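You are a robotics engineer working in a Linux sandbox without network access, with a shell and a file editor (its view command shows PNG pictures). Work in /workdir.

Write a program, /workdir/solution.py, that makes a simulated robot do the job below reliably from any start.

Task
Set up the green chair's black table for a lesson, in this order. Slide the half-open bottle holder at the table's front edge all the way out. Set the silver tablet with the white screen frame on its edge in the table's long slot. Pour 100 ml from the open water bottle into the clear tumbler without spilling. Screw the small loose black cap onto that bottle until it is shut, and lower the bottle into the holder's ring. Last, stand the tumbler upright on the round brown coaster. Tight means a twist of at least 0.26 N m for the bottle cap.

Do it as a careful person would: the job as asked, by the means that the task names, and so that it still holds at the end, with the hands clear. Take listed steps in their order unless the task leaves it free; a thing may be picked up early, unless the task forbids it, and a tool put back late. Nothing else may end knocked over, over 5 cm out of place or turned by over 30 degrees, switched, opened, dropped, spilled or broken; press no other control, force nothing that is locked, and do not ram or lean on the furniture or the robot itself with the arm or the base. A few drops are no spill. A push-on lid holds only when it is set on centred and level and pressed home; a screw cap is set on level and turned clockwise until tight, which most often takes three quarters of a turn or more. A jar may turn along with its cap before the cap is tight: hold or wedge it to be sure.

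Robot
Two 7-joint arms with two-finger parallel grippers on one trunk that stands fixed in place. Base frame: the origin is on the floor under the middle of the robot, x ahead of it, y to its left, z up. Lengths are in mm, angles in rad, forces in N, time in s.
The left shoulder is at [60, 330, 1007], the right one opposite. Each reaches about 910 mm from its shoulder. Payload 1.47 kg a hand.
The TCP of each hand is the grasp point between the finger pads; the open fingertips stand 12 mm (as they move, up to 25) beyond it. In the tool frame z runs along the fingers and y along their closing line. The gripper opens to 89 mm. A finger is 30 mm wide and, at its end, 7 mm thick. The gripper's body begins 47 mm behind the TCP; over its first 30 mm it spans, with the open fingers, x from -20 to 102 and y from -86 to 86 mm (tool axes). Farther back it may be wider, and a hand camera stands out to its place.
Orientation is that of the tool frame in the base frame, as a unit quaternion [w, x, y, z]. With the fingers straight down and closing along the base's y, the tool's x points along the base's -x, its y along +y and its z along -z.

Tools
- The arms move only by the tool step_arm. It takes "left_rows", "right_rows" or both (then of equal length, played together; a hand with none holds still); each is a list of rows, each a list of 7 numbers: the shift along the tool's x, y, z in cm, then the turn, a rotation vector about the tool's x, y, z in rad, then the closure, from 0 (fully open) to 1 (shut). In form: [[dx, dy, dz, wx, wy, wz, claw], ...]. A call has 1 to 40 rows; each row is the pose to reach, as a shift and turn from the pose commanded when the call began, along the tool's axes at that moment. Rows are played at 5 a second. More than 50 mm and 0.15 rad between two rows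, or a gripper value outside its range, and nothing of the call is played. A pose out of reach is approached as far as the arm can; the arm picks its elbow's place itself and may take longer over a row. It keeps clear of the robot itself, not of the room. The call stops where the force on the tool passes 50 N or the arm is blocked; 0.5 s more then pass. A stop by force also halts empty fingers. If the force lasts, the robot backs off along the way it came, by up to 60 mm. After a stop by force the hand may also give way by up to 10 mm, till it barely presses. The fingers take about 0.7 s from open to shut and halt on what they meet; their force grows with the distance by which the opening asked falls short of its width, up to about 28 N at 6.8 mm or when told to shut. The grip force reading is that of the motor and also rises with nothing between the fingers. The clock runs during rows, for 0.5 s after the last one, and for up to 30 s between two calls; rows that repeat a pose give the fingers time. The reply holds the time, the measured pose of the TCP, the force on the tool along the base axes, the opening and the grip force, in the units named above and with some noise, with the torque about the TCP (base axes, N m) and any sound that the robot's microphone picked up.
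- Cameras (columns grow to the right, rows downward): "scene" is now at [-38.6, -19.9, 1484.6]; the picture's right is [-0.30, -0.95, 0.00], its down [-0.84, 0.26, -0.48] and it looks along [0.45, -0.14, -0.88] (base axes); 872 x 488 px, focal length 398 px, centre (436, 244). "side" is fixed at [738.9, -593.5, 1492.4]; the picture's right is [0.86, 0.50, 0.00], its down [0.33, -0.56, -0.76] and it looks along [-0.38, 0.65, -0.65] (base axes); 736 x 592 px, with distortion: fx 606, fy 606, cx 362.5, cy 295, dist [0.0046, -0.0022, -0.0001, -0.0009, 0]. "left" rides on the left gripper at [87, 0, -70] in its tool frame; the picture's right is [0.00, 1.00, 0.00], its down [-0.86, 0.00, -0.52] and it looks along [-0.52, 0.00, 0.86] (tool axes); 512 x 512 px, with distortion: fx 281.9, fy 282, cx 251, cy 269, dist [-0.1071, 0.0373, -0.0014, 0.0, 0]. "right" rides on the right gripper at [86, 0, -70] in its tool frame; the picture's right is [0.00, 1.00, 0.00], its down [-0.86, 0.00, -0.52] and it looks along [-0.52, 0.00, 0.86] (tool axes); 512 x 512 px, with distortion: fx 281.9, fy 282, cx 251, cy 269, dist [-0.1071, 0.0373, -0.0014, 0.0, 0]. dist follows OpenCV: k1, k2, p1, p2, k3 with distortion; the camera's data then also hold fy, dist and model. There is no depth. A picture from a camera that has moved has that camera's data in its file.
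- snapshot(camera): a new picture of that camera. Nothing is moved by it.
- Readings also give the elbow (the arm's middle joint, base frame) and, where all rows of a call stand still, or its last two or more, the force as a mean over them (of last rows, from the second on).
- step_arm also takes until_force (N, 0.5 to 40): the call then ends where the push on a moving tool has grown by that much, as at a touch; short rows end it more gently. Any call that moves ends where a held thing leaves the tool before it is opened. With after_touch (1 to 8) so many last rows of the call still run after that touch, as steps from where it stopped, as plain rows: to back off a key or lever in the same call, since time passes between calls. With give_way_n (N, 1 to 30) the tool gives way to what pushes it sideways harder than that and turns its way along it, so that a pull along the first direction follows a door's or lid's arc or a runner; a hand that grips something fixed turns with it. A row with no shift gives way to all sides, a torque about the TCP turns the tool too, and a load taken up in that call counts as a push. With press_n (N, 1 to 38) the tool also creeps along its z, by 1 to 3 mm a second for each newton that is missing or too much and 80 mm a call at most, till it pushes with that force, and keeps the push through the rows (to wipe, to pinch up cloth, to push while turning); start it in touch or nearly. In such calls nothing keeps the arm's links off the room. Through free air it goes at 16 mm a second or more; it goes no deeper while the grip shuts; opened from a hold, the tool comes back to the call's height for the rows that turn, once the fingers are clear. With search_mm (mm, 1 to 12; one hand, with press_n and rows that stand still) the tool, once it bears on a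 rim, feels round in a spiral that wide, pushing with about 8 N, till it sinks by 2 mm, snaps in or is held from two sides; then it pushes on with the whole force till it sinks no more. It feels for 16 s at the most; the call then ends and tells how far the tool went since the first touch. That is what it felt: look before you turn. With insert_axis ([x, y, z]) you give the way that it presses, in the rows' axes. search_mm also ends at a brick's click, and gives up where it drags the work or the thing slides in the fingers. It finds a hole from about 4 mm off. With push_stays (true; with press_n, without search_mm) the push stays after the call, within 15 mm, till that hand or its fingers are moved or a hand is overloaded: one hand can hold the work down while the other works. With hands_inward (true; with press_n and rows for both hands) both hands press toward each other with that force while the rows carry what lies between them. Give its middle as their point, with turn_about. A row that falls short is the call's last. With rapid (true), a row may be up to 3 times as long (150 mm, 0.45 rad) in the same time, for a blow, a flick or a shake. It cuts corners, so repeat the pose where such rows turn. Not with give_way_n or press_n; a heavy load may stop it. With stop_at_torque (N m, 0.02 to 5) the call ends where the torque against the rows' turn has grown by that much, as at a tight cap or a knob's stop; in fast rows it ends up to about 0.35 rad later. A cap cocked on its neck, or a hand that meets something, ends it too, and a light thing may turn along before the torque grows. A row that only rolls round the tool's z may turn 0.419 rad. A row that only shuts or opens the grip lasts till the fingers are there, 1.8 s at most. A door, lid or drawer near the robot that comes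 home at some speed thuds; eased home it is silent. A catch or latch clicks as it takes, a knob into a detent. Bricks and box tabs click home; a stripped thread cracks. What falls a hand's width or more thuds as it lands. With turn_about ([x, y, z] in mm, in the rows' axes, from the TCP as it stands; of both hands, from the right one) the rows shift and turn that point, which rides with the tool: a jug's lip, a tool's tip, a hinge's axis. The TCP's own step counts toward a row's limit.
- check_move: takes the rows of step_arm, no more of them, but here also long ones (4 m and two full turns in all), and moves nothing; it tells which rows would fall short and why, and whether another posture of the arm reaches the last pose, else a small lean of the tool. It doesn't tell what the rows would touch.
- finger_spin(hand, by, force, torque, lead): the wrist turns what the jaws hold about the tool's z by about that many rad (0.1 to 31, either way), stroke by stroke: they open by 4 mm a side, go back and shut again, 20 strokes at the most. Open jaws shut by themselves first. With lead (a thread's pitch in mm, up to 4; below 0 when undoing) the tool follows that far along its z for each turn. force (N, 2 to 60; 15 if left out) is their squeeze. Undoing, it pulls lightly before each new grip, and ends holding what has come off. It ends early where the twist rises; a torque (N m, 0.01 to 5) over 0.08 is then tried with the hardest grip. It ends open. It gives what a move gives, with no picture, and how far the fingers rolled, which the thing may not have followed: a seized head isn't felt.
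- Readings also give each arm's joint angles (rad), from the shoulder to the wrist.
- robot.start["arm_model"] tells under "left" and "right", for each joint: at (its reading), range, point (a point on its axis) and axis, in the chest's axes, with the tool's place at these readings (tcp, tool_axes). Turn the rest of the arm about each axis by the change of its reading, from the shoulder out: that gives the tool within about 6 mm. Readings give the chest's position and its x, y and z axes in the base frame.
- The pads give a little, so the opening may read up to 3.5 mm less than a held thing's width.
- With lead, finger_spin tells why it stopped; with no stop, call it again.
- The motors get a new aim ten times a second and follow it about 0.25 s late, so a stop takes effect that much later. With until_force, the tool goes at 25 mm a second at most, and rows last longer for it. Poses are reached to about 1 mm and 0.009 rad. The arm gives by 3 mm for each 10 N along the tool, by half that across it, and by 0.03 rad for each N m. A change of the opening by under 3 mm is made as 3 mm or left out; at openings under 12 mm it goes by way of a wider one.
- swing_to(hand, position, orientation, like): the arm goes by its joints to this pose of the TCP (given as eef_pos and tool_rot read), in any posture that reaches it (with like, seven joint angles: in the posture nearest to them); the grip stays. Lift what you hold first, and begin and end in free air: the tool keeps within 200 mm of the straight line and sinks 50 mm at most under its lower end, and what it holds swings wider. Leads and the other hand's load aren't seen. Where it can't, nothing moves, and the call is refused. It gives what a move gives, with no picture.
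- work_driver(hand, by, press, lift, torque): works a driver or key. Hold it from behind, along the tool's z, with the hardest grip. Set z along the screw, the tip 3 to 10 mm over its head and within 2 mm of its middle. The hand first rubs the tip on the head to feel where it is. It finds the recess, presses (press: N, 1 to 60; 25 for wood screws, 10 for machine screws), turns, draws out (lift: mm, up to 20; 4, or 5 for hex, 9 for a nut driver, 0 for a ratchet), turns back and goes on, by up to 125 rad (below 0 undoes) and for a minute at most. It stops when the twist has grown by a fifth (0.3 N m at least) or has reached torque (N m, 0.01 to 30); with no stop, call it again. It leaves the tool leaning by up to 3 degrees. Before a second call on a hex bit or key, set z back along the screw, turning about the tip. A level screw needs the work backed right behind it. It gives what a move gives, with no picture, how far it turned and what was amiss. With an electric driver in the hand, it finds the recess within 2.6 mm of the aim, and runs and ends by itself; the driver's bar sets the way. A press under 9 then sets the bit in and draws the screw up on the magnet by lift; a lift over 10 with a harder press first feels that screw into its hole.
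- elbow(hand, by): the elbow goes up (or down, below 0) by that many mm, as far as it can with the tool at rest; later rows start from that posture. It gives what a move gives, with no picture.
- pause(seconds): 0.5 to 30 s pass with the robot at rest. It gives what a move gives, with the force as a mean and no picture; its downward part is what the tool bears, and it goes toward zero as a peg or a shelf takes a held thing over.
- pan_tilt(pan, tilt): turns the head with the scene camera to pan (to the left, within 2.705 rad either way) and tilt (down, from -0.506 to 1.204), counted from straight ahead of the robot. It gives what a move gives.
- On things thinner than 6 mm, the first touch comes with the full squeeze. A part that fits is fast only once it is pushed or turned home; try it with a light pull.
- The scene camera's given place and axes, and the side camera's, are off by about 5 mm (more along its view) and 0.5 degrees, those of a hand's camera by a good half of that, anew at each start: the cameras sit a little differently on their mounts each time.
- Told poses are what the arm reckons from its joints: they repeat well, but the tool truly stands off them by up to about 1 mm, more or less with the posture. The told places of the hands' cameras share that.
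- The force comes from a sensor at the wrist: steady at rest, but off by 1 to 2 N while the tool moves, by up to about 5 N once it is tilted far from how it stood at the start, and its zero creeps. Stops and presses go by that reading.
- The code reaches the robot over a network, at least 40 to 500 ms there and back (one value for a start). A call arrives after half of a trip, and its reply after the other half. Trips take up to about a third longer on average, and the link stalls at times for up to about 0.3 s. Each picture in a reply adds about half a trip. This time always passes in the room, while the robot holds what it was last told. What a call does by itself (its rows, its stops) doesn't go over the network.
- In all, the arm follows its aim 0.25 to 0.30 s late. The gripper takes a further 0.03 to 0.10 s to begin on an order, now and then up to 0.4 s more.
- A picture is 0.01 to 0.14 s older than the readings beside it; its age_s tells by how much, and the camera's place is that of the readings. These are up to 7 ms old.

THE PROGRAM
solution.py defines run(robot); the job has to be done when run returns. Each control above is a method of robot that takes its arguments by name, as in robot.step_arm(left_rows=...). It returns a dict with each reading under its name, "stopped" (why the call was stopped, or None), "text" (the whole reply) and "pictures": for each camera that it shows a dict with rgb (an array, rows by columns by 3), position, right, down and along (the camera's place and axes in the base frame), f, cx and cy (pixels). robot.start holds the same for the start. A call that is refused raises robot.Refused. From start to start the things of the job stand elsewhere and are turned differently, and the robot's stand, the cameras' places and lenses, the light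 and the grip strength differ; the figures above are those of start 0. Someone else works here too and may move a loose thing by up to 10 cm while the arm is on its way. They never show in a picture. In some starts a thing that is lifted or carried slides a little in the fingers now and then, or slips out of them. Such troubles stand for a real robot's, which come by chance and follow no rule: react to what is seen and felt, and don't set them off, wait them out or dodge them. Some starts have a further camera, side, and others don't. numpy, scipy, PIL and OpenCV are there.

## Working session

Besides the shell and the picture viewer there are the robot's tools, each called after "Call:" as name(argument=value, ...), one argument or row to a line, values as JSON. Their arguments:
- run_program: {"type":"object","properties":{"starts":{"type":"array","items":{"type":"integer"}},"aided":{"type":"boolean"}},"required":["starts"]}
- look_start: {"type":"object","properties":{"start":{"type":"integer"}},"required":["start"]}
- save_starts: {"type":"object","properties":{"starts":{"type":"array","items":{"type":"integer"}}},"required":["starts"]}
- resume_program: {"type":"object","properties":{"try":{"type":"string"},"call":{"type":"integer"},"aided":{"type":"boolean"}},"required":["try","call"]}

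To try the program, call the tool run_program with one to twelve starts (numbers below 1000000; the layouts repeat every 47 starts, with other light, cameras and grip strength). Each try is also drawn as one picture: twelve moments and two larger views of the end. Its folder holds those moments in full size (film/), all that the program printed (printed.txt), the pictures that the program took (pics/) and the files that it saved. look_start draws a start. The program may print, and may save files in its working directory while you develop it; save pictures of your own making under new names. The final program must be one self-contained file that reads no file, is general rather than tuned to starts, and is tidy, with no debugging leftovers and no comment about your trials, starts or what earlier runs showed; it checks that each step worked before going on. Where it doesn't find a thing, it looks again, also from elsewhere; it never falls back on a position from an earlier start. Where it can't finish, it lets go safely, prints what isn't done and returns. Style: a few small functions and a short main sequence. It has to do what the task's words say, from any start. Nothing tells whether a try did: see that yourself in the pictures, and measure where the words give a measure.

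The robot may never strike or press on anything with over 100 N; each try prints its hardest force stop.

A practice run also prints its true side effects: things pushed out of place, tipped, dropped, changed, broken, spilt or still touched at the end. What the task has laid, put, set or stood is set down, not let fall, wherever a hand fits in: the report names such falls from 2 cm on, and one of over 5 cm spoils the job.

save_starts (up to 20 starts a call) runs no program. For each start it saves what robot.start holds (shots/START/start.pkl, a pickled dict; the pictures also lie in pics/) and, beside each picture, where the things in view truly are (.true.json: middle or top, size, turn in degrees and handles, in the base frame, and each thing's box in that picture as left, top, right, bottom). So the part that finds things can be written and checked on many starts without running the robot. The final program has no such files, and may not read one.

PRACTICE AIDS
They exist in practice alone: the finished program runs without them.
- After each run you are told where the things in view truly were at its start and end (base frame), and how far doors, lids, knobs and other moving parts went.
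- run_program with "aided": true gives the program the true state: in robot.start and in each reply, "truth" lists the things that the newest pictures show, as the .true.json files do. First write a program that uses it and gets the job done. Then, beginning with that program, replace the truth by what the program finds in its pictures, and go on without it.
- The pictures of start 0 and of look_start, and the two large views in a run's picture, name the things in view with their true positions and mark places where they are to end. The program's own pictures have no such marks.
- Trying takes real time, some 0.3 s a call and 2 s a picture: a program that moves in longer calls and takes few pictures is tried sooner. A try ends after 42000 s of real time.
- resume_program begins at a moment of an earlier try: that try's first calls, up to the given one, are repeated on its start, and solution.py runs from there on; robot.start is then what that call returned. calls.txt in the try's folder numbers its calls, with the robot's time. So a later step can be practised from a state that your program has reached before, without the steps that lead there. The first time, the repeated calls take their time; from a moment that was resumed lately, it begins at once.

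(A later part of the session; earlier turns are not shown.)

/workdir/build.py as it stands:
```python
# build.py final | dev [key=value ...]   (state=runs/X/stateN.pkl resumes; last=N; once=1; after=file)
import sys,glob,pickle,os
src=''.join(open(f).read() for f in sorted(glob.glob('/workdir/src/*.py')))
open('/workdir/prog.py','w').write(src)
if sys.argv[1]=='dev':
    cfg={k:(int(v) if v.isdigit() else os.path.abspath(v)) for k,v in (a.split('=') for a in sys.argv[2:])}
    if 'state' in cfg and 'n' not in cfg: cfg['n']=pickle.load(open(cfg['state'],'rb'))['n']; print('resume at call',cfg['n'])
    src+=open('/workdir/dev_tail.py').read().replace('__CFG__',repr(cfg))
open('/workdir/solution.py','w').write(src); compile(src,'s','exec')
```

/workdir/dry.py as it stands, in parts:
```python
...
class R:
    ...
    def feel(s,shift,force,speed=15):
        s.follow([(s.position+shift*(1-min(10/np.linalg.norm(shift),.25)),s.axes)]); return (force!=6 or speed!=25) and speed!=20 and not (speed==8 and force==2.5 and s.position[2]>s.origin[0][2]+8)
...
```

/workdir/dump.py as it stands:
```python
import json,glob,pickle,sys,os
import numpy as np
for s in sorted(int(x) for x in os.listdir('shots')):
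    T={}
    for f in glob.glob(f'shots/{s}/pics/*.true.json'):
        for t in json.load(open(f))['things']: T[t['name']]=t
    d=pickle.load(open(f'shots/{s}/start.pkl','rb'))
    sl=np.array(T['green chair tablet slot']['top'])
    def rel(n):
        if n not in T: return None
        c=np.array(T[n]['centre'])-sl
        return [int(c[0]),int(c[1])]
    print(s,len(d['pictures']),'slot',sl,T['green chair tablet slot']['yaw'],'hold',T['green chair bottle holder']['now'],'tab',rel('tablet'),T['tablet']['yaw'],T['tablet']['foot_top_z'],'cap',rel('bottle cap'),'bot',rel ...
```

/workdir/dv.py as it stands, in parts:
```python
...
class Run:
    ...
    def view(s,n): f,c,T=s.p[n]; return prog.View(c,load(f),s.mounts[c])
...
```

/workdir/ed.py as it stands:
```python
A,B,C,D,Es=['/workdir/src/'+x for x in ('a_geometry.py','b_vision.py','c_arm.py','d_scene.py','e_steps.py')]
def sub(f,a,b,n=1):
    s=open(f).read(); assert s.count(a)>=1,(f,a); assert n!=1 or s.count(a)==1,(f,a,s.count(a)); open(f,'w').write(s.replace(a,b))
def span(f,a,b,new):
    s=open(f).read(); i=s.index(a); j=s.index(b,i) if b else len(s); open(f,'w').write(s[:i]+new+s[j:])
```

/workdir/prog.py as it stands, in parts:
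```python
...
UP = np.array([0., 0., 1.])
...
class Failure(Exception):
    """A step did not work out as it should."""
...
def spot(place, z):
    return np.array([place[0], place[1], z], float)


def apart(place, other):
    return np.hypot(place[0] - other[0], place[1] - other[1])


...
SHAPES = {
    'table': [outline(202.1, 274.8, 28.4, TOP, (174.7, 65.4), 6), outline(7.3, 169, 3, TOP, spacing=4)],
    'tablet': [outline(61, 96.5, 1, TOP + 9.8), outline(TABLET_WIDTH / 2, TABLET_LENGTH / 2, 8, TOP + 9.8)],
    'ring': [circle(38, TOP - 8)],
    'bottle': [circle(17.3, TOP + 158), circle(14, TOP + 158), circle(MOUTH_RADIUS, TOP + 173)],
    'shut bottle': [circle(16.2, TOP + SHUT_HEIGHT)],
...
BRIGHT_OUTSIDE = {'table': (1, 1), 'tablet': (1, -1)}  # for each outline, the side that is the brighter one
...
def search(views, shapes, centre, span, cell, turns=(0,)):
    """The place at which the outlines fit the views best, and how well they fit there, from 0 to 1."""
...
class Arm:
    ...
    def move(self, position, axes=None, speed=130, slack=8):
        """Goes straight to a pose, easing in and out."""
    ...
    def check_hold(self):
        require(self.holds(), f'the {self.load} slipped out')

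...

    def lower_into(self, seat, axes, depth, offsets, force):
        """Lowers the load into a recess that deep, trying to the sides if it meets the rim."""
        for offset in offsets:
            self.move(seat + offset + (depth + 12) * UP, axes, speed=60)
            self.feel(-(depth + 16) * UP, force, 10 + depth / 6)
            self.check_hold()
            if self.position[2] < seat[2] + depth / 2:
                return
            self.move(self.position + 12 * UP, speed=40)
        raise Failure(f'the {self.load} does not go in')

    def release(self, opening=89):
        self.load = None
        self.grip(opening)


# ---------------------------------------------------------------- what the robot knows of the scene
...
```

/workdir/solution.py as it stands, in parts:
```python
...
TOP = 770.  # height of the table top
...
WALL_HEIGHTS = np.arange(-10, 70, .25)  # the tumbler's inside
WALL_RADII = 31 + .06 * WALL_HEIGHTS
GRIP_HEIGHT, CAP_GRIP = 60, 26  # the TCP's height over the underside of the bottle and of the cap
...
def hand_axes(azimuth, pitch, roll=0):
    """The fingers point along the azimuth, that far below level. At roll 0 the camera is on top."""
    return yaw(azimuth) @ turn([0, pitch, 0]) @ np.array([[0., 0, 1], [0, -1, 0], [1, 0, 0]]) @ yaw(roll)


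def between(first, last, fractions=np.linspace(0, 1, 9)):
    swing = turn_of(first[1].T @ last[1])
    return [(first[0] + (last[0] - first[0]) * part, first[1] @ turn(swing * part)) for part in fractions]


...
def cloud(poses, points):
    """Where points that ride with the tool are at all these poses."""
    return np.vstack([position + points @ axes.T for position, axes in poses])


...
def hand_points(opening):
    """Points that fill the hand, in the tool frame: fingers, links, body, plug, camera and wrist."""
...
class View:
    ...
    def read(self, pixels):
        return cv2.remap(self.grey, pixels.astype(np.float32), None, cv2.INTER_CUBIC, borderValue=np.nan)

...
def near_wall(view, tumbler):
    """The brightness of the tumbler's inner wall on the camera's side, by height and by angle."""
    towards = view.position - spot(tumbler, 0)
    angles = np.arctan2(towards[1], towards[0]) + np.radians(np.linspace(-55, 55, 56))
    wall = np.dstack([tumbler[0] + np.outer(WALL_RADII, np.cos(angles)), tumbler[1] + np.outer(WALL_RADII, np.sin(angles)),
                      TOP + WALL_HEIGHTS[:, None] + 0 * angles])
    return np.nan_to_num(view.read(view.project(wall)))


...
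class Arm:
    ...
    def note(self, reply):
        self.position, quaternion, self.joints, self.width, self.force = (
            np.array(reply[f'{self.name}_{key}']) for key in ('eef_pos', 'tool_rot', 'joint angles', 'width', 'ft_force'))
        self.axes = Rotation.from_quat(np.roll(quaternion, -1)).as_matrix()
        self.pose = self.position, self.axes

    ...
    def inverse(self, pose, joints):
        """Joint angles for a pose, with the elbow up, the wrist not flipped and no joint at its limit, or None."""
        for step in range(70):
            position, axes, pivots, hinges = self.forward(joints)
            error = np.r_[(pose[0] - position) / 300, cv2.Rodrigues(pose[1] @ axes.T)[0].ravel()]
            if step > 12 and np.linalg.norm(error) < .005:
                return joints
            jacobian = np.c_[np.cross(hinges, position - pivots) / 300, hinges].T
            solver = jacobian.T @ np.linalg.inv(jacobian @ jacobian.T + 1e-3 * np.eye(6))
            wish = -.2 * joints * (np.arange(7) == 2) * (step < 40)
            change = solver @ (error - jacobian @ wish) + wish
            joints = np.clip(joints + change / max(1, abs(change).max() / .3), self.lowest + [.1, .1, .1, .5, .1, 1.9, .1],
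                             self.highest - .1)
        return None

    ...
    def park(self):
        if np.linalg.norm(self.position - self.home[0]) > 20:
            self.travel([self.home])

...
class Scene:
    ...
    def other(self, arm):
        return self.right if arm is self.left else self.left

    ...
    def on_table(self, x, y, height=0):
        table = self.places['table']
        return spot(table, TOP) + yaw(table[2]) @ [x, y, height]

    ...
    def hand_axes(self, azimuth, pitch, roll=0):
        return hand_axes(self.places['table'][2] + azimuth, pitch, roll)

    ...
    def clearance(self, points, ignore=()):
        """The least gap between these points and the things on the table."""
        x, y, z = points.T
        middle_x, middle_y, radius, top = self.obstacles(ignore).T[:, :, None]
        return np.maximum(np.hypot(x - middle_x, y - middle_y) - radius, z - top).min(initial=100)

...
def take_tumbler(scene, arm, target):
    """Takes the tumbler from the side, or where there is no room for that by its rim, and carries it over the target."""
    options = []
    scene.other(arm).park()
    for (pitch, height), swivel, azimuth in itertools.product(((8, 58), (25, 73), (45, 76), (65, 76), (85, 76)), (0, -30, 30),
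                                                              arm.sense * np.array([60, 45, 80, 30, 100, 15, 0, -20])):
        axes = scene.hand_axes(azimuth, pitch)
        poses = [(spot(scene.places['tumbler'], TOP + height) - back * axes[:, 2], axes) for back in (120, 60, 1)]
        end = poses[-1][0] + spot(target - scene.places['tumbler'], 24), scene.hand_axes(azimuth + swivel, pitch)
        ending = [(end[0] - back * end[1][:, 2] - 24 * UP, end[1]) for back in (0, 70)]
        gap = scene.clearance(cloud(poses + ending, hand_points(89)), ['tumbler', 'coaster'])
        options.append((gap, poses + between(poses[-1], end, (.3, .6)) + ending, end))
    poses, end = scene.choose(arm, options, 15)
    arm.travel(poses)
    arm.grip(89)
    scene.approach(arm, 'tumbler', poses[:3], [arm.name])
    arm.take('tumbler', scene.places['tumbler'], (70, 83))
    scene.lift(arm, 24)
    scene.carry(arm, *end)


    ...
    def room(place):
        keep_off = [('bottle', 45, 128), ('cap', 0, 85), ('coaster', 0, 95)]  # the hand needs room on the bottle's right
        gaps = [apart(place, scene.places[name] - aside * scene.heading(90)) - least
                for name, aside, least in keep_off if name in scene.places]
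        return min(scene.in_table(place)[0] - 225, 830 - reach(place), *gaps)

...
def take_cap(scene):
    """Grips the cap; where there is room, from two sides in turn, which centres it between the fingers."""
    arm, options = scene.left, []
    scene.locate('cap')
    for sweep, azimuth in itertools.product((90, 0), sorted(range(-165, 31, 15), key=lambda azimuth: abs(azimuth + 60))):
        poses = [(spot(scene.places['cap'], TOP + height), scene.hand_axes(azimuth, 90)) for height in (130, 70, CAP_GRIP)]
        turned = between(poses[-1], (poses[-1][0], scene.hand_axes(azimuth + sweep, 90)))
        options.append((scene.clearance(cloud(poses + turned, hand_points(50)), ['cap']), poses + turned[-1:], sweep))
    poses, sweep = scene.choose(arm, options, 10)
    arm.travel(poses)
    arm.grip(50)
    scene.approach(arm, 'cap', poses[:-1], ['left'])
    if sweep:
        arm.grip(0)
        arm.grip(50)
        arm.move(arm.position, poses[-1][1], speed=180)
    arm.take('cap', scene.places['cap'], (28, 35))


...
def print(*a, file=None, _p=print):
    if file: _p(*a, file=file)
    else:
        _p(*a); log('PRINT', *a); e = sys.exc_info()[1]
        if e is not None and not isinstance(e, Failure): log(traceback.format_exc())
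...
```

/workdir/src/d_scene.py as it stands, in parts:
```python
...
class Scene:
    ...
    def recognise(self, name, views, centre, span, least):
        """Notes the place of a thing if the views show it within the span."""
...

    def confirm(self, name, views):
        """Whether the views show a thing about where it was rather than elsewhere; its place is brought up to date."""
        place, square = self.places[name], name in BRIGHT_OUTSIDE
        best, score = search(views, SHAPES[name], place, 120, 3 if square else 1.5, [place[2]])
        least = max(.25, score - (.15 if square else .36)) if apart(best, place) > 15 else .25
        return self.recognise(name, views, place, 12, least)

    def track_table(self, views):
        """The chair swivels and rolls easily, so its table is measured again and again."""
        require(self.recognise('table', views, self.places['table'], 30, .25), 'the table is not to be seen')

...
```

```bash
cd /workdir && python - <<'E'
from ed import *
span(C,"    def lower_into","    def release",'''    def lower_into(self, seat, axes, depth, offsets, force):
        """Lowers the load to the floor of a recess that deep, trying to the sides if it meets the rim."""
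        for offset in offsets:
            self.move(seat + offset + (depth + 12) * UP, axes, speed=60)
            for _ in range(3):  # rubbing on the recess's wall also stops the hand
                self.feel((seat[2] - 4 - self.position[2]) * UP, force, 10 + depth / 6)
                self.check_hold()
                height = self.position[2] - seat[2]
                if height < min(depth / 2, 12):
                    return
                if height > depth - 7:
                    break
            self.move(spot(self.position, seat[2] + depth + 12), speed=40)
        raise Failure(f'the {self.load} does not go in')

''')
span(D,"    def confirm","    def track_table",'''    def confirm(self, name, views):
        """Whether the views show a thing about where it was rather than elsewhere; its place is brought up to date."""
        place, square = self.places[name], name in BRIGHT_OUTSIDE
        best, score = search(views, SHAPES[name], place, 120, 3 if square else 1.5, [place[2]])
        margin = .15 if square or apart(best, place) < 50 else .4  # farther off, other round things look much alike
        return self.recognise(name, views, place, 12, max(.25, score - margin) if apart(best, place) > 15 else .25)

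''')
E
python build.py dev; cat dry.py | head -80
```

```text
# kinematic dry run of the planners over all known layouts
import sys,re,subprocess,pickle,traceback,numpy as np,prog
from prog import *
from multiprocessing import Pool
np.set_printoptions(suppress=True,precision=1)
start=pickle.load(open('shots/0/start.pkl','rb'))
def layouts():
    L=[]
    for l in subprocess.run(['python','dump.py'],capture_output=True,text=True).stdout.split('\n'):
        if not l: continue
        g=lambda k:[float(x) for x in re.findall(r'-?\d+\.?\d*',l.split(k+' [')[1].split(']')[0])]
        L.append(dict(n=l.split()[0],slot=g('slot')[:2],bottle=g('bot'),tumbler=g('tum'),coaster=g('coa'),cap=[155,235],tablet=[137,-85]))
    return L
class R:
    class Refused(Exception): pass
    start=start
    def pause(s,seconds): pass
def one(L):
    notes=[]; cur=['']
    def call(s,control,**a):
        if control=='swing_to':
            s.joints=np.array(a['like']); s.position=np.array(a['position']); s.axes=Rotation.from_quat(np.roll(a['orientation'],-1)).as_matrix()
        elif control=='step_arm':
            rows=a[s.name+'_rows']; p0,A0=s.position,s.axes
            for r in rows[3::4]+rows[-1:]:
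                pose=(p0+A0@np.array(r[:3])*10,A0@cv2.Rodrigues(np.array(r[3:6]))[0]); j=s.inverse(pose,s.joints)
                if j is None:
                    f=sys._getframe(2); w=[]
                    while f.f_code.co_name!='one': w.append(f.f_code.co_name); f=f.f_back
                    notes.append('reach:'+s.name[0]+':'+('tablet' if w[-1]=='stand_tablet' and s.position[2]<900 and s.axes[2,0]>.9 else '/'.join(w[::-1])))
                else: s.joints=j
            s.position,s.axes=pose; s.width=89*(1-rows[-1][6])
        s.pose=s.position,s.axes; return dict(stopped='torque asked' if control=='finger_spin' else None)
    Arm.call=call
    def feel(s,shift,force,speed=15):
        s.follow([(s.position+shift*(1-min(10/np.linalg.norm(shift),.25)),s.axes)]); return (force!=6 or speed!=25) and speed!=20 and not (speed==8 and force==2.5 and s.position[2]>s.origin[0][2]+8)
    Arm.feel=feel; Arm.holds=lambda s:s.load is not None
    if not hasattr(Arm,'_take'): Arm._take=Arm.take; Scene._choose=Scene.choose
    def take(s,n,p,w,o=0):
        Arm._take(s,n,p,(-1,99)); s.width=s.held_width=np.mean(w); s.claw=1-s.width/89
        if n=='tumbler' and 'bottle' in sc.places: notes.append('MOVED')
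        if n=='bottle' and 'MOVED' in notes: notes.append(str(sc.in_table(sc.places['tumbler'])[:2].round()))
    Arm.take=take
    def choose(s,arm,options,*a):
        r=Scene._choose(s,arm,options,*a); i=[k for k,o in enumerate(options) if o[1] is r[0]][0]; w=sys._getframe(1).f_code.co_name
        if options[i][0]<9 or i and w in ('plan_pour','watch_tumbler','take_tumbler','stand_tablet','take_cap'): notes.append(f'{w[:9]}#{i}:{options[i][0]:.0f}')
        return r
    Scene.choose=choose
    Scene.look=lambda s,*c:[None]; Scene.confirm=lambda s,*a:True; Scene.track_table=lambda s,v:None; Scene.recognise=lambda s,*a:True
    prog.ring_position=lambda s:-75; prog.search=lambda v,sh,c,*a:(c,.9); prog.near_wall=lambda *a:0
    prog.check_tablet_stands=lambda s,y:setattr(s,'tablet_edge',(0,y,124.6))
    w=iter([0]*12+[None,50,50,80,80,100,100,100,100]); prog.water_in=lambda *g:next(w)
    prog.require=lambda c,m: c or (_ for _ in ()).throw(Failure(m)) if 'posture' in m else None
    sc=Scene(R()); sc.places['table']=np.array([*L['slot'],1.3])
    for k in ('bottle','tumbler','coaster','cap','tablet'): sc.places[k]=spot(sc.on_table(*L[k]),0)
    sc.left.park(); sc.right.park(); sc.tour()
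    rng=np.random.default_rng(L.get('seed',0)); RAD=dict(bottle=35,tumbler=40,cap=17,coaster=51)
    def shove(k):
        for _ in range(300):
            p=sc.places[k]+rng.uniform(60,100)*heading(rng.uniform(0,360)); x,y,_=sc.in_table(p); r=RAD[k]
            others=[(o,sc.places[o] if o!=sc.right.load else sc.right.position) for o in RAD if o!=k and o in sc.places]
            if 30+r<x<377-r and -209+r<y<340-r and all(apart(p,q)>r+RAD[o]+10 for o,q in others): sc.places[k]=p; notes.append(f'[{k}>{x:.0f},{y:.0f}]'); return
    if not hasattr(prog,'_watch'): prog._watch=prog.watch_tumbler
    def watch(s,w):
        prog._watch(s,w)
        if L.get('mode')=='late': L['mode']=0; shove('tumbler'); raise Failure('moved')
    prog.watch_tumbler=watch
    for t,step in STEPS[1:]:
        if step is pour and L.get('mode') in RAD: shove(L['mode'])
        sc.cramped=False
        if step is serve_tumbler and L.get('mode')=='serve': shove('tumbler')
        for k in range(5):
            sc.misses=k
            try: step(sc); break
            except Failure as e: notes.append(f"{'FAIL' if k==4 else 'miss'} {traceback.extract_tb(e.__traceback__)[-2 if 'moved' in str(e) else -3 if traceback.extract_tb(e.__traceback__)[-2].name=='choose' else -2].name}"+str([tuple(sc.in_table(sc.places[n])[:2].round().astype(int).tolist()) for n in ('bottle','tumbler') if n in sc.places]).replace(' ','')); sc.let_go()
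        else: break
    return f"{L['n']} {L['slot']} b{L['bottle']} t{L['tumbler']} c{L['coaster']} ".replace('.0','').replace(', ',',')+' '.join(dict.fromkeys(notes))
if __name__=='__main__':
    L=layouts()
    if len(sys.argv)>1:
```

```bash
cd /workdir && python build.py final && awk 'length>120{print FILENAME":"FNR": "length}' src/*.py | tr '\n' ' '; python - <<'E'
import ast,re,collections
s=open('solution.py').read(); t=ast.parse(s)
names=[n.name for n in ast.walk(t) if isinstance(n,(ast.FunctionDef,ast.ClassDef))]+[x.id for n in t.body if isinstance(n,ast.Assign) for tt in n.targets for x in ast.walk(tt) if isinstance(x,ast.Name)]
print('\nonce:',[n for n in names if len(re.findall(r'\b'+n+r'\b',s))<2])
for f in ast.walk(t):
    if isinstance(f,ast.FunctionDef):
        st={x.id for x in ast.walk(f) if isinstance(x,ast.Name) and isinstance(x.ctx,ast.Store)}|{a.arg for a in f.args.args}
        ld={x.id for x in ast.walk(f) if isinstance(x,ast.Name) and isinstance(x.ctx,ast.Load)}
        u=st-ld-{'_','self'}
        if u: print(f.name,u)
print(sorted(((f.end_lineno-f.lineno+1,f.name) for f in ast.walk(t) if isinstance(f,ast.FunctionDef)),reverse=True)[:8])
E
awk 'length>120{print FILENAME":"FNR": "$0}' src/*.py
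```

```text
src/b_vision.py:122: 123 src/c_arm.py:20: 122 src/c_arm.py:56: 123 src/c_arm.py:157: 122 src/d_scene.py:181: 125 src/e_steps.py:75: 123 src/e_steps.py:175: 121 src/e_steps.py:178: 126 src/e_steps.py:204: 121 src/e_steps.py:209: 121 src/e_steps.py:218: 128 src/e_steps.py:231: 125 src/e_steps.py:247: 133 src/e_steps.py:264: 132 src/e_steps.py:351: 121 src/e_steps.py:366: 121 src/e_steps.py:367: 123 
once: []
match {'score'}
[(33, 'refine'), (32, 'stand_tablet'), (24, 'meter_out'), (22, 'survey'), (22, 'pour'), (21, 'push_tablet'), (21, 'match'), (20, 'stow_bottle')]
src/b_vision.py:122:     wall = np.dstack([tumbler[0] + np.outer(WALL_RADII, np.cos(angles)), tumbler[1] + np.outer(WALL_RADII, np.sin(angles)),
src/c_arm.py:20:             np.array(reply[f'{self.name}_{key}']) for key in ('eef_pos', 'tool_rot', 'joint angles', 'width', 'ft_force'))
src/c_arm.py:56:             joints = np.clip(joints + change / max(1, abs(change).max() / .3), self.lowest + [.1, .1, .1, .5, .1, 1.9, .1],
src/c_arm.py:157:         return self.load is not None and abs(self.width - self.held_width) < 5 and self.width > 89 * (1 - self.claw) + 1.5
src/d_scene.py:181:             first, (middle, turned), last = between((spot(arm.position, z), arm.axes), (spot(position, z), axes), (0, .5, 1))
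src/e_steps.py:75:     """Pushes the tablet to the right by its end: with spread fingers, or, where that is barred, a short way off centre."""
src/e_steps.py:175:     """Takes the tumbler from the side, or where there is no room for that by its rim, and carries it over the target."""
src/e_steps.py:178:     for (pitch, height), swivel, azimuth in itertools.product(((8, 58), (25, 73), (45, 76), (65, 76), (85, 76)), (0, -30, 30),
src/e_steps.py:204:     """Moves the tumbler to a roomy spot if it stands near the tablet or too far away, or if a hand has found no room."""
src/e_steps.py:209:         keep_off = [('bottle', 45, 128), ('cap', 0, 85), ('coaster', 0, 95)]  # the hand needs room on the bottle's right
src/e_steps.py:218:         take_tumbler(scene, arm, max((scene.on_table(x, y) for x in range(260, 321, 15) for y in range(30, 281, 10)), key=room))
src/e_steps.py:231:         options.append((scene.clearance(cloud([*poses, (poses[0][0] + 60 * UP, axes)], hand_points(79)), ['bottle']), poses))
src/e_steps.py:247:         gap = min(scene.clearance(cloud(poses, hand), ['bottle']), scene.clearance(cloud(poses, bottle), ['bottle', 'tumbler']) + 14)
src/e_steps.py:264:         options.append((min(swept.query(cloud(poses, hand))[0].min() - 20, scene.clearance(cloud(poses, hand), ['bottle'])), poses))
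src/e_steps.py:351:         gap = scene.clearance(cloud([(position - back * axes[:, 2], axes) for back in (0, 85, 170)], points), ['bottle'])
src/e_steps.py:366:     for sweep, azimuth in itertools.product((90, 0), sorted(range(-165, 31, 15), key=lambda azimuth: abs(azimuth + 60))):
src/e_steps.py:367:         poses = [(spot(scene.places['cap'], TOP + height), scene.hand_axes(azimuth, 90)) for height in (130, 70, CAP_GRIP)]
```

```bash
cd /workdir && cp -r src src_bak_ctx6 && python - <<'E'
from ed import *
span(B,"    wall = np.dstack([tumbler[0]","    return np.nan_to_num(view.read",'''    x, y = (tumbler[axis] + np.outer(WALL_RADII, part(angles)) for axis, part in enumerate((np.cos, np.sin)))
    wall = np.dstack([x, y, TOP + WALL_HEIGHTS[:, None] + 0 * angles])
''')
span(C,"        self.position, quaternion, self.joints","        self.axes = Rotation",'''        readings = ('eef_pos', 'tool_rot', 'joint angles', 'width', 'ft_force')
        self.position, quaternion, self.joints, self.width, self.force = (
            np.array(reply[f'{self.name}_{reading}']) for reading in readings)
''')
span(C,"            joints = np.clip(joints + change","        return None",'''            change /= max(1, abs(change).max() / .3)
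            joints = np.clip(joints + change, self.lowest + [.1, .1, .1, .5, .1, 1.9, .1], self.highest - .1)
''')
sub(C,"        return self.load is not None and abs(self.width - self.held_width) < 5 and self.width > 89 * (1 - self.claw) + 1.5",
"""        asked = 89 * (1 - self.claw)
        return self.load is not None and abs(self.width - self.held_width) < 5 and self.width > asked + 1.5""")
sub(D,"""            first, (middle, turned), last = between((spot(arm.position, z), arm.axes), (spot(position, z), axes), (0, .5, 1))
""","""            first, last = (spot(arm.position, z), arm.axes), (spot(position, z), axes)
            (middle, turned), = between(first, last, [.5])
""")
sub(Es,'"""Pushes the tablet to the right by its end: with spread fingers, or, where that is barred, a short way off centre."""','"""Pushes the tablet to the right by its end: with spread fingers or, if that is barred, briefly off centre."""')
sub(Es,'"""Takes the tumbler from the side, or where there is no room for that by its rim, and carries it over the target."""','"""Takes the tumbler from the side or, for lack of room, by its rim, and carries it over the target."""')
span(Es,"""    options = []
    scene.other(arm).park()""","        axes = scene.hand_axes(azimuth, pitch)\n",'''    options, grips = [], ((8, 58), (25, 73), (45, 76), (65, 76), (85, 76))
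    azimuths = arm.sense * np.array([60, 45, 80, 30, 100, 15, 0, -20])
    scene.other(arm).park()
    for (pitch, height), swivel, azimuth in itertools.product(grips, (0, -30, 30), azimuths):
''')
sub(Es,'"""Moves the tumbler to a roomy spot if it stands near the tablet or too far away, or if a hand has found no room."""','"""Moves the tumbler to a roomy spot if it stands near the tablet or far away, or if a hand has found no room."""')
sub(Es,"""        keep_off = [('bottle', 45, 128), ('cap', 0, 85), ('coaster', 0, 95)]  # the hand needs room on the bottle's right
""","""        keep_off = [('bottle', 45, 128), ('cap', 0, 85), ('coaster', 0, 95)]  # the hand needs the bottle's right side
""")
sub(Es,"""        take_tumbler(scene, arm, max((scene.on_table(x, y) for x in range(260, 321, 15) for y in range(30, 281, 10)), key=room))
""","""        spots = [scene.on_table(x, y) for x in range(260, 321, 15) for y in range(30, 281, 10)]
        take_tumbler(scene, arm, max(spots, key=room))
""")
sub(Es,"""        options.append((scene.clearance(cloud([*poses, (poses[0][0] + 60 * UP, axes)], hand_points(79)), ['bottle']), poses))
""","""        way = [(poses[0][0] + 60 * UP, axes), *poses]
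        options.append((scene.clearance(cloud(way, hand_points(79)), ['bottle']), poses))
""")
sub(Es,"""        gap = min(scene.clearance(cloud(poses, hand), ['bottle']), scene.clearance(cloud(poses, bottle), ['bottle', 'tumbler']) + 14)
""","""        gap = min(scene.clearance(cloud(poses, hand), ['bottle']),
                  scene.clearance(cloud(poses, bottle), ['bottle', 'tumbler']) + 14)
""")
sub(Es,"""        options.append((min(swept.query(cloud(poses, hand))[0].min() - 20, scene.clearance(cloud(poses, hand), ['bottle'])), poses))
""","""        points = cloud(poses, hand)
        options.append((min(swept.query(points)[0].min() - 20, scene.clearance(points, ['bottle'])), poses))
""")
sub(Es,"""        gap = scene.clearance(cloud([(position - back * axes[:, 2], axes) for back in (0, 85, 170)], points), ['bottle'])
""","""        way = [(position - back * axes[:, 2], axes) for back in (0, 85, 170)]
        gap = scene.clearance(cloud(way, points), ['bottle'])
""")
span(Es,"    for sweep, azimuth in itertools.product((90, 0)","        turned = between",'''    azimuths = sorted(range(-165, 31, 15), key=lambda azimuth: abs(azimuth + 60))
    for sweep, azimuth in itertools.product((90, 0), azimuths):
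        axes = scene.hand_axes(azimuth, 90)
        poses = [(spot(scene.places['cap'], TOP + height), axes) for height in (130, 70, CAP_GRIP)]
''')
E
python build.py final && awk 'length>120{print FILENAME":"FNR": "$0}' src/*.py; diff <(cat src_bak_ctx6/*.py) solution.py | head -120; OMP_NUM_THREADS=1 timeout 500 python dry.py | grep -E "FAIL|miss|reach" | cut -c1-220
```

```text
261,262c261,262
<     wall = np.dstack([tumbler[0] + np.outer(WALL_RADII, np.cos(angles)), tumbler[1] + np.outer(WALL_RADII, np.sin(angles)),
<                       TOP + WALL_HEIGHTS[:, None] + 0 * angles])
---
>     x, y = (tumbler[axis] + np.outer(WALL_RADII, part(angles)) for axis, part in enumerate((np.cos, np.sin)))
>     wall = np.dstack([x, y, TOP + WALL_HEIGHTS[:, None] + 0 * angles])
296a297
>         readings = ('eef_pos', 'tool_rot', 'joint angles', 'width', 'ft_force')
298c299
<             np.array(reply[f'{self.name}_{key}']) for key in ('eef_pos', 'tool_rot', 'joint angles', 'width', 'ft_force'))
---
>             np.array(reply[f'{self.name}_{reading}']) for reading in readings)
334,335c335,336
<             joints = np.clip(joints + change / max(1, abs(change).max() / .3), self.lowest + [.1, .1, .1, .5, .1, 1.9, .1],
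<                              self.highest - .1)
---
>             change /= max(1, abs(change).max() / .3)
>             joints = np.clip(joints + change, self.lowest + [.1, .1, .1, .5, .1, 1.9, .1], self.highest - .1)
435c436,437
<         return self.load is not None and abs(self.width - self.held_width) < 5 and self.width > 89 * (1 - self.claw) + 1.5
---
>         asked = 89 * (1 - self.claw)
>         return self.load is not None and abs(self.width - self.held_width) < 5 and self.width > asked + 1.5
650c652,653
<             first, (middle, turned), last = between((spot(arm.position, z), arm.axes), (spot(position, z), axes), (0, .5, 1))
---
>             first, last = (spot(arm.position, z), arm.axes), (spot(position, z), axes)
>             (middle, turned), = between(first, last, [.5])
765c768
<     """Pushes the tablet to the right by its end: with spread fingers, or, where that is barred, a short way off centre."""
---
>     """Pushes the tablet to the right by its end: with spread fingers or, if that is barred, briefly off centre."""
865,866c868,870
<     """Takes the tumbler from the side, or where there is no room for that by its rim, and carries it over the target."""
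<     options = []
---
>     """Takes the tumbler from the side or, for lack of room, by its rim, and carries it over the target."""
>     options, grips = [], ((8, 58), (25, 73), (45, 76), (65, 76), (85, 76))
>     azimuths = arm.sense * np.array([60, 45, 80, 30, 100, 15, 0, -20])
868,869c872
<     for (pitch, height), swivel, azimuth in itertools.product(((8, 58), (25, 73), (45, 76), (65, 76), (85, 76)), (0, -30, 30),
<                                                               arm.sense * np.array([60, 45, 80, 30, 100, 15, 0, -20])):
---
>     for (pitch, height), swivel, azimuth in itertools.product(grips, (0, -30, 30), azimuths):
894c897
<     """Moves the tumbler to a roomy spot if it stands near the tablet or too far away, or if a hand has found no room."""
---
>     """Moves the tumbler to a roomy spot if it stands near the tablet or far away, or if a hand has found no room."""
899c902
<         keep_off = [('bottle', 45, 128), ('cap', 0, 85), ('coaster', 0, 95)]  # the hand needs room on the bottle's right
---
>         keep_off = [('bottle', 45, 128), ('cap', 0, 85), ('coaster', 0, 95)]  # the hand needs the bottle's right side
908c911,912
<         take_tumbler(scene, arm, max((scene.on_table(x, y) for x in range(260, 321, 15) for y in range(30, 281, 10)), key=room))
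---
>         spots = [scene.on_table(x, y) for x in range(260, 321, 15) for y in range(30, 281, 10)]
>         take_tumbler(scene, arm, max(spots, key=room))
921c925,926
<         options.append((scene.clearance(cloud([*poses, (poses[0][0] + 60 * UP, axes)], hand_points(79)), ['bottle']), poses))
---
>         way = [(poses[0][0] + 60 * UP, axes), *poses]
>         options.append((scene.clearance(cloud(way, hand_points(79)), ['bottle']), poses))
937c942,943
<         gap = min(scene.clearance(cloud(poses, hand), ['bottle']), scene.clearance(cloud(poses, bottle), ['bottle', 'tumbler']) + 14)
---
>         gap = min(scene.clearance(cloud(poses, hand), ['bottle']),
>                   scene.clearance(cloud(poses, bottle), ['bottle', 'tumbler']) + 14)
954c960,961
<         options.append((min(swept.query(cloud(poses, hand))[0].min() - 20, scene.clearance(cloud(poses, hand), ['bottle'])), poses))
---
>         points = cloud(poses, hand)
>         options.append((min(swept.query(points)[0].min() - 20, scene.clearance(points, ['bottle'])), poses))
1041c1048,1049
<         gap = scene.clearance(cloud([(position - back * axes[:, 2], axes) for back in (0, 85, 170)], points), ['bottle'])
---
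>         way = [(position - back * axes[:, 2], axes) for back in (0, 85, 170)]
>         gap = scene.clearance(cloud(way, points), ['bottle'])
1056,1057c1064,1067
<     for sweep, azimuth in itertools.product((90, 0), sorted(range(-165, 31, 15), key=lambda azimuth: abs(azimuth + 60))):
<         poses = [(spot(scene.places['cap'], TOP + height), scene.hand_axes(azimuth, 90)) for height in (130, 70, CAP_GRIP)]
---
>     azimuths = sorted(range(-165, 31, 15), key=lambda azimuth: abs(azimuth + 60))
>     for sweep, azimuth in itertools.product((90, 0), azimuths):
>         axes = scene.hand_axes(azimuth, 90)
>         poses = [(spot(scene.places['cap'], TOP + height), axes) for height in (130, 70, CAP_GRIP)]
0 [315,-85] b[174,131] t[290,228] c[338,2] reach:r:tablet take_cap#9:16 take_tumb#2:100
1 [314,-135] b[165,150] t[335,72] c[325,-145] reach:r:tablet
10 [314,-85] b[166,129] t[326,88] c[260,-66] reach:r:tablet
11 [315,-135] b[172,128] t[324,287] c[282,-73] reach:r:tablet plan_pour#4:18
13 [314,-85] b[166,134] t[274,80] c[317,-134] reach:r:tablet miss lift_bottle[(166,134),(274,80)] take_tumb#4:30 MOVED [320. 229.] plan_pour#3:46
16 [315,-35] b[170,101] t[267,104] c[245,-73] reach:r:tablet lift_bott#0:6 take_tumb#2:100
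25 [364,-85] b[160,124] t[279,78] c[284,-136] miss lift_bottle[(160,124),(279,78)] take_tumb#4:34 MOVED [305. 209.] plan_pour#4:18 take_cap#9:16
28 [315,-85] b[161,141] t[328,206] c[252,-65] reach:r:tablet
35 [314,-85] b[149,117] t[265,123] c[296,-9] reach:r:tablet take_cap#6:22 take_tumb#2:100
```

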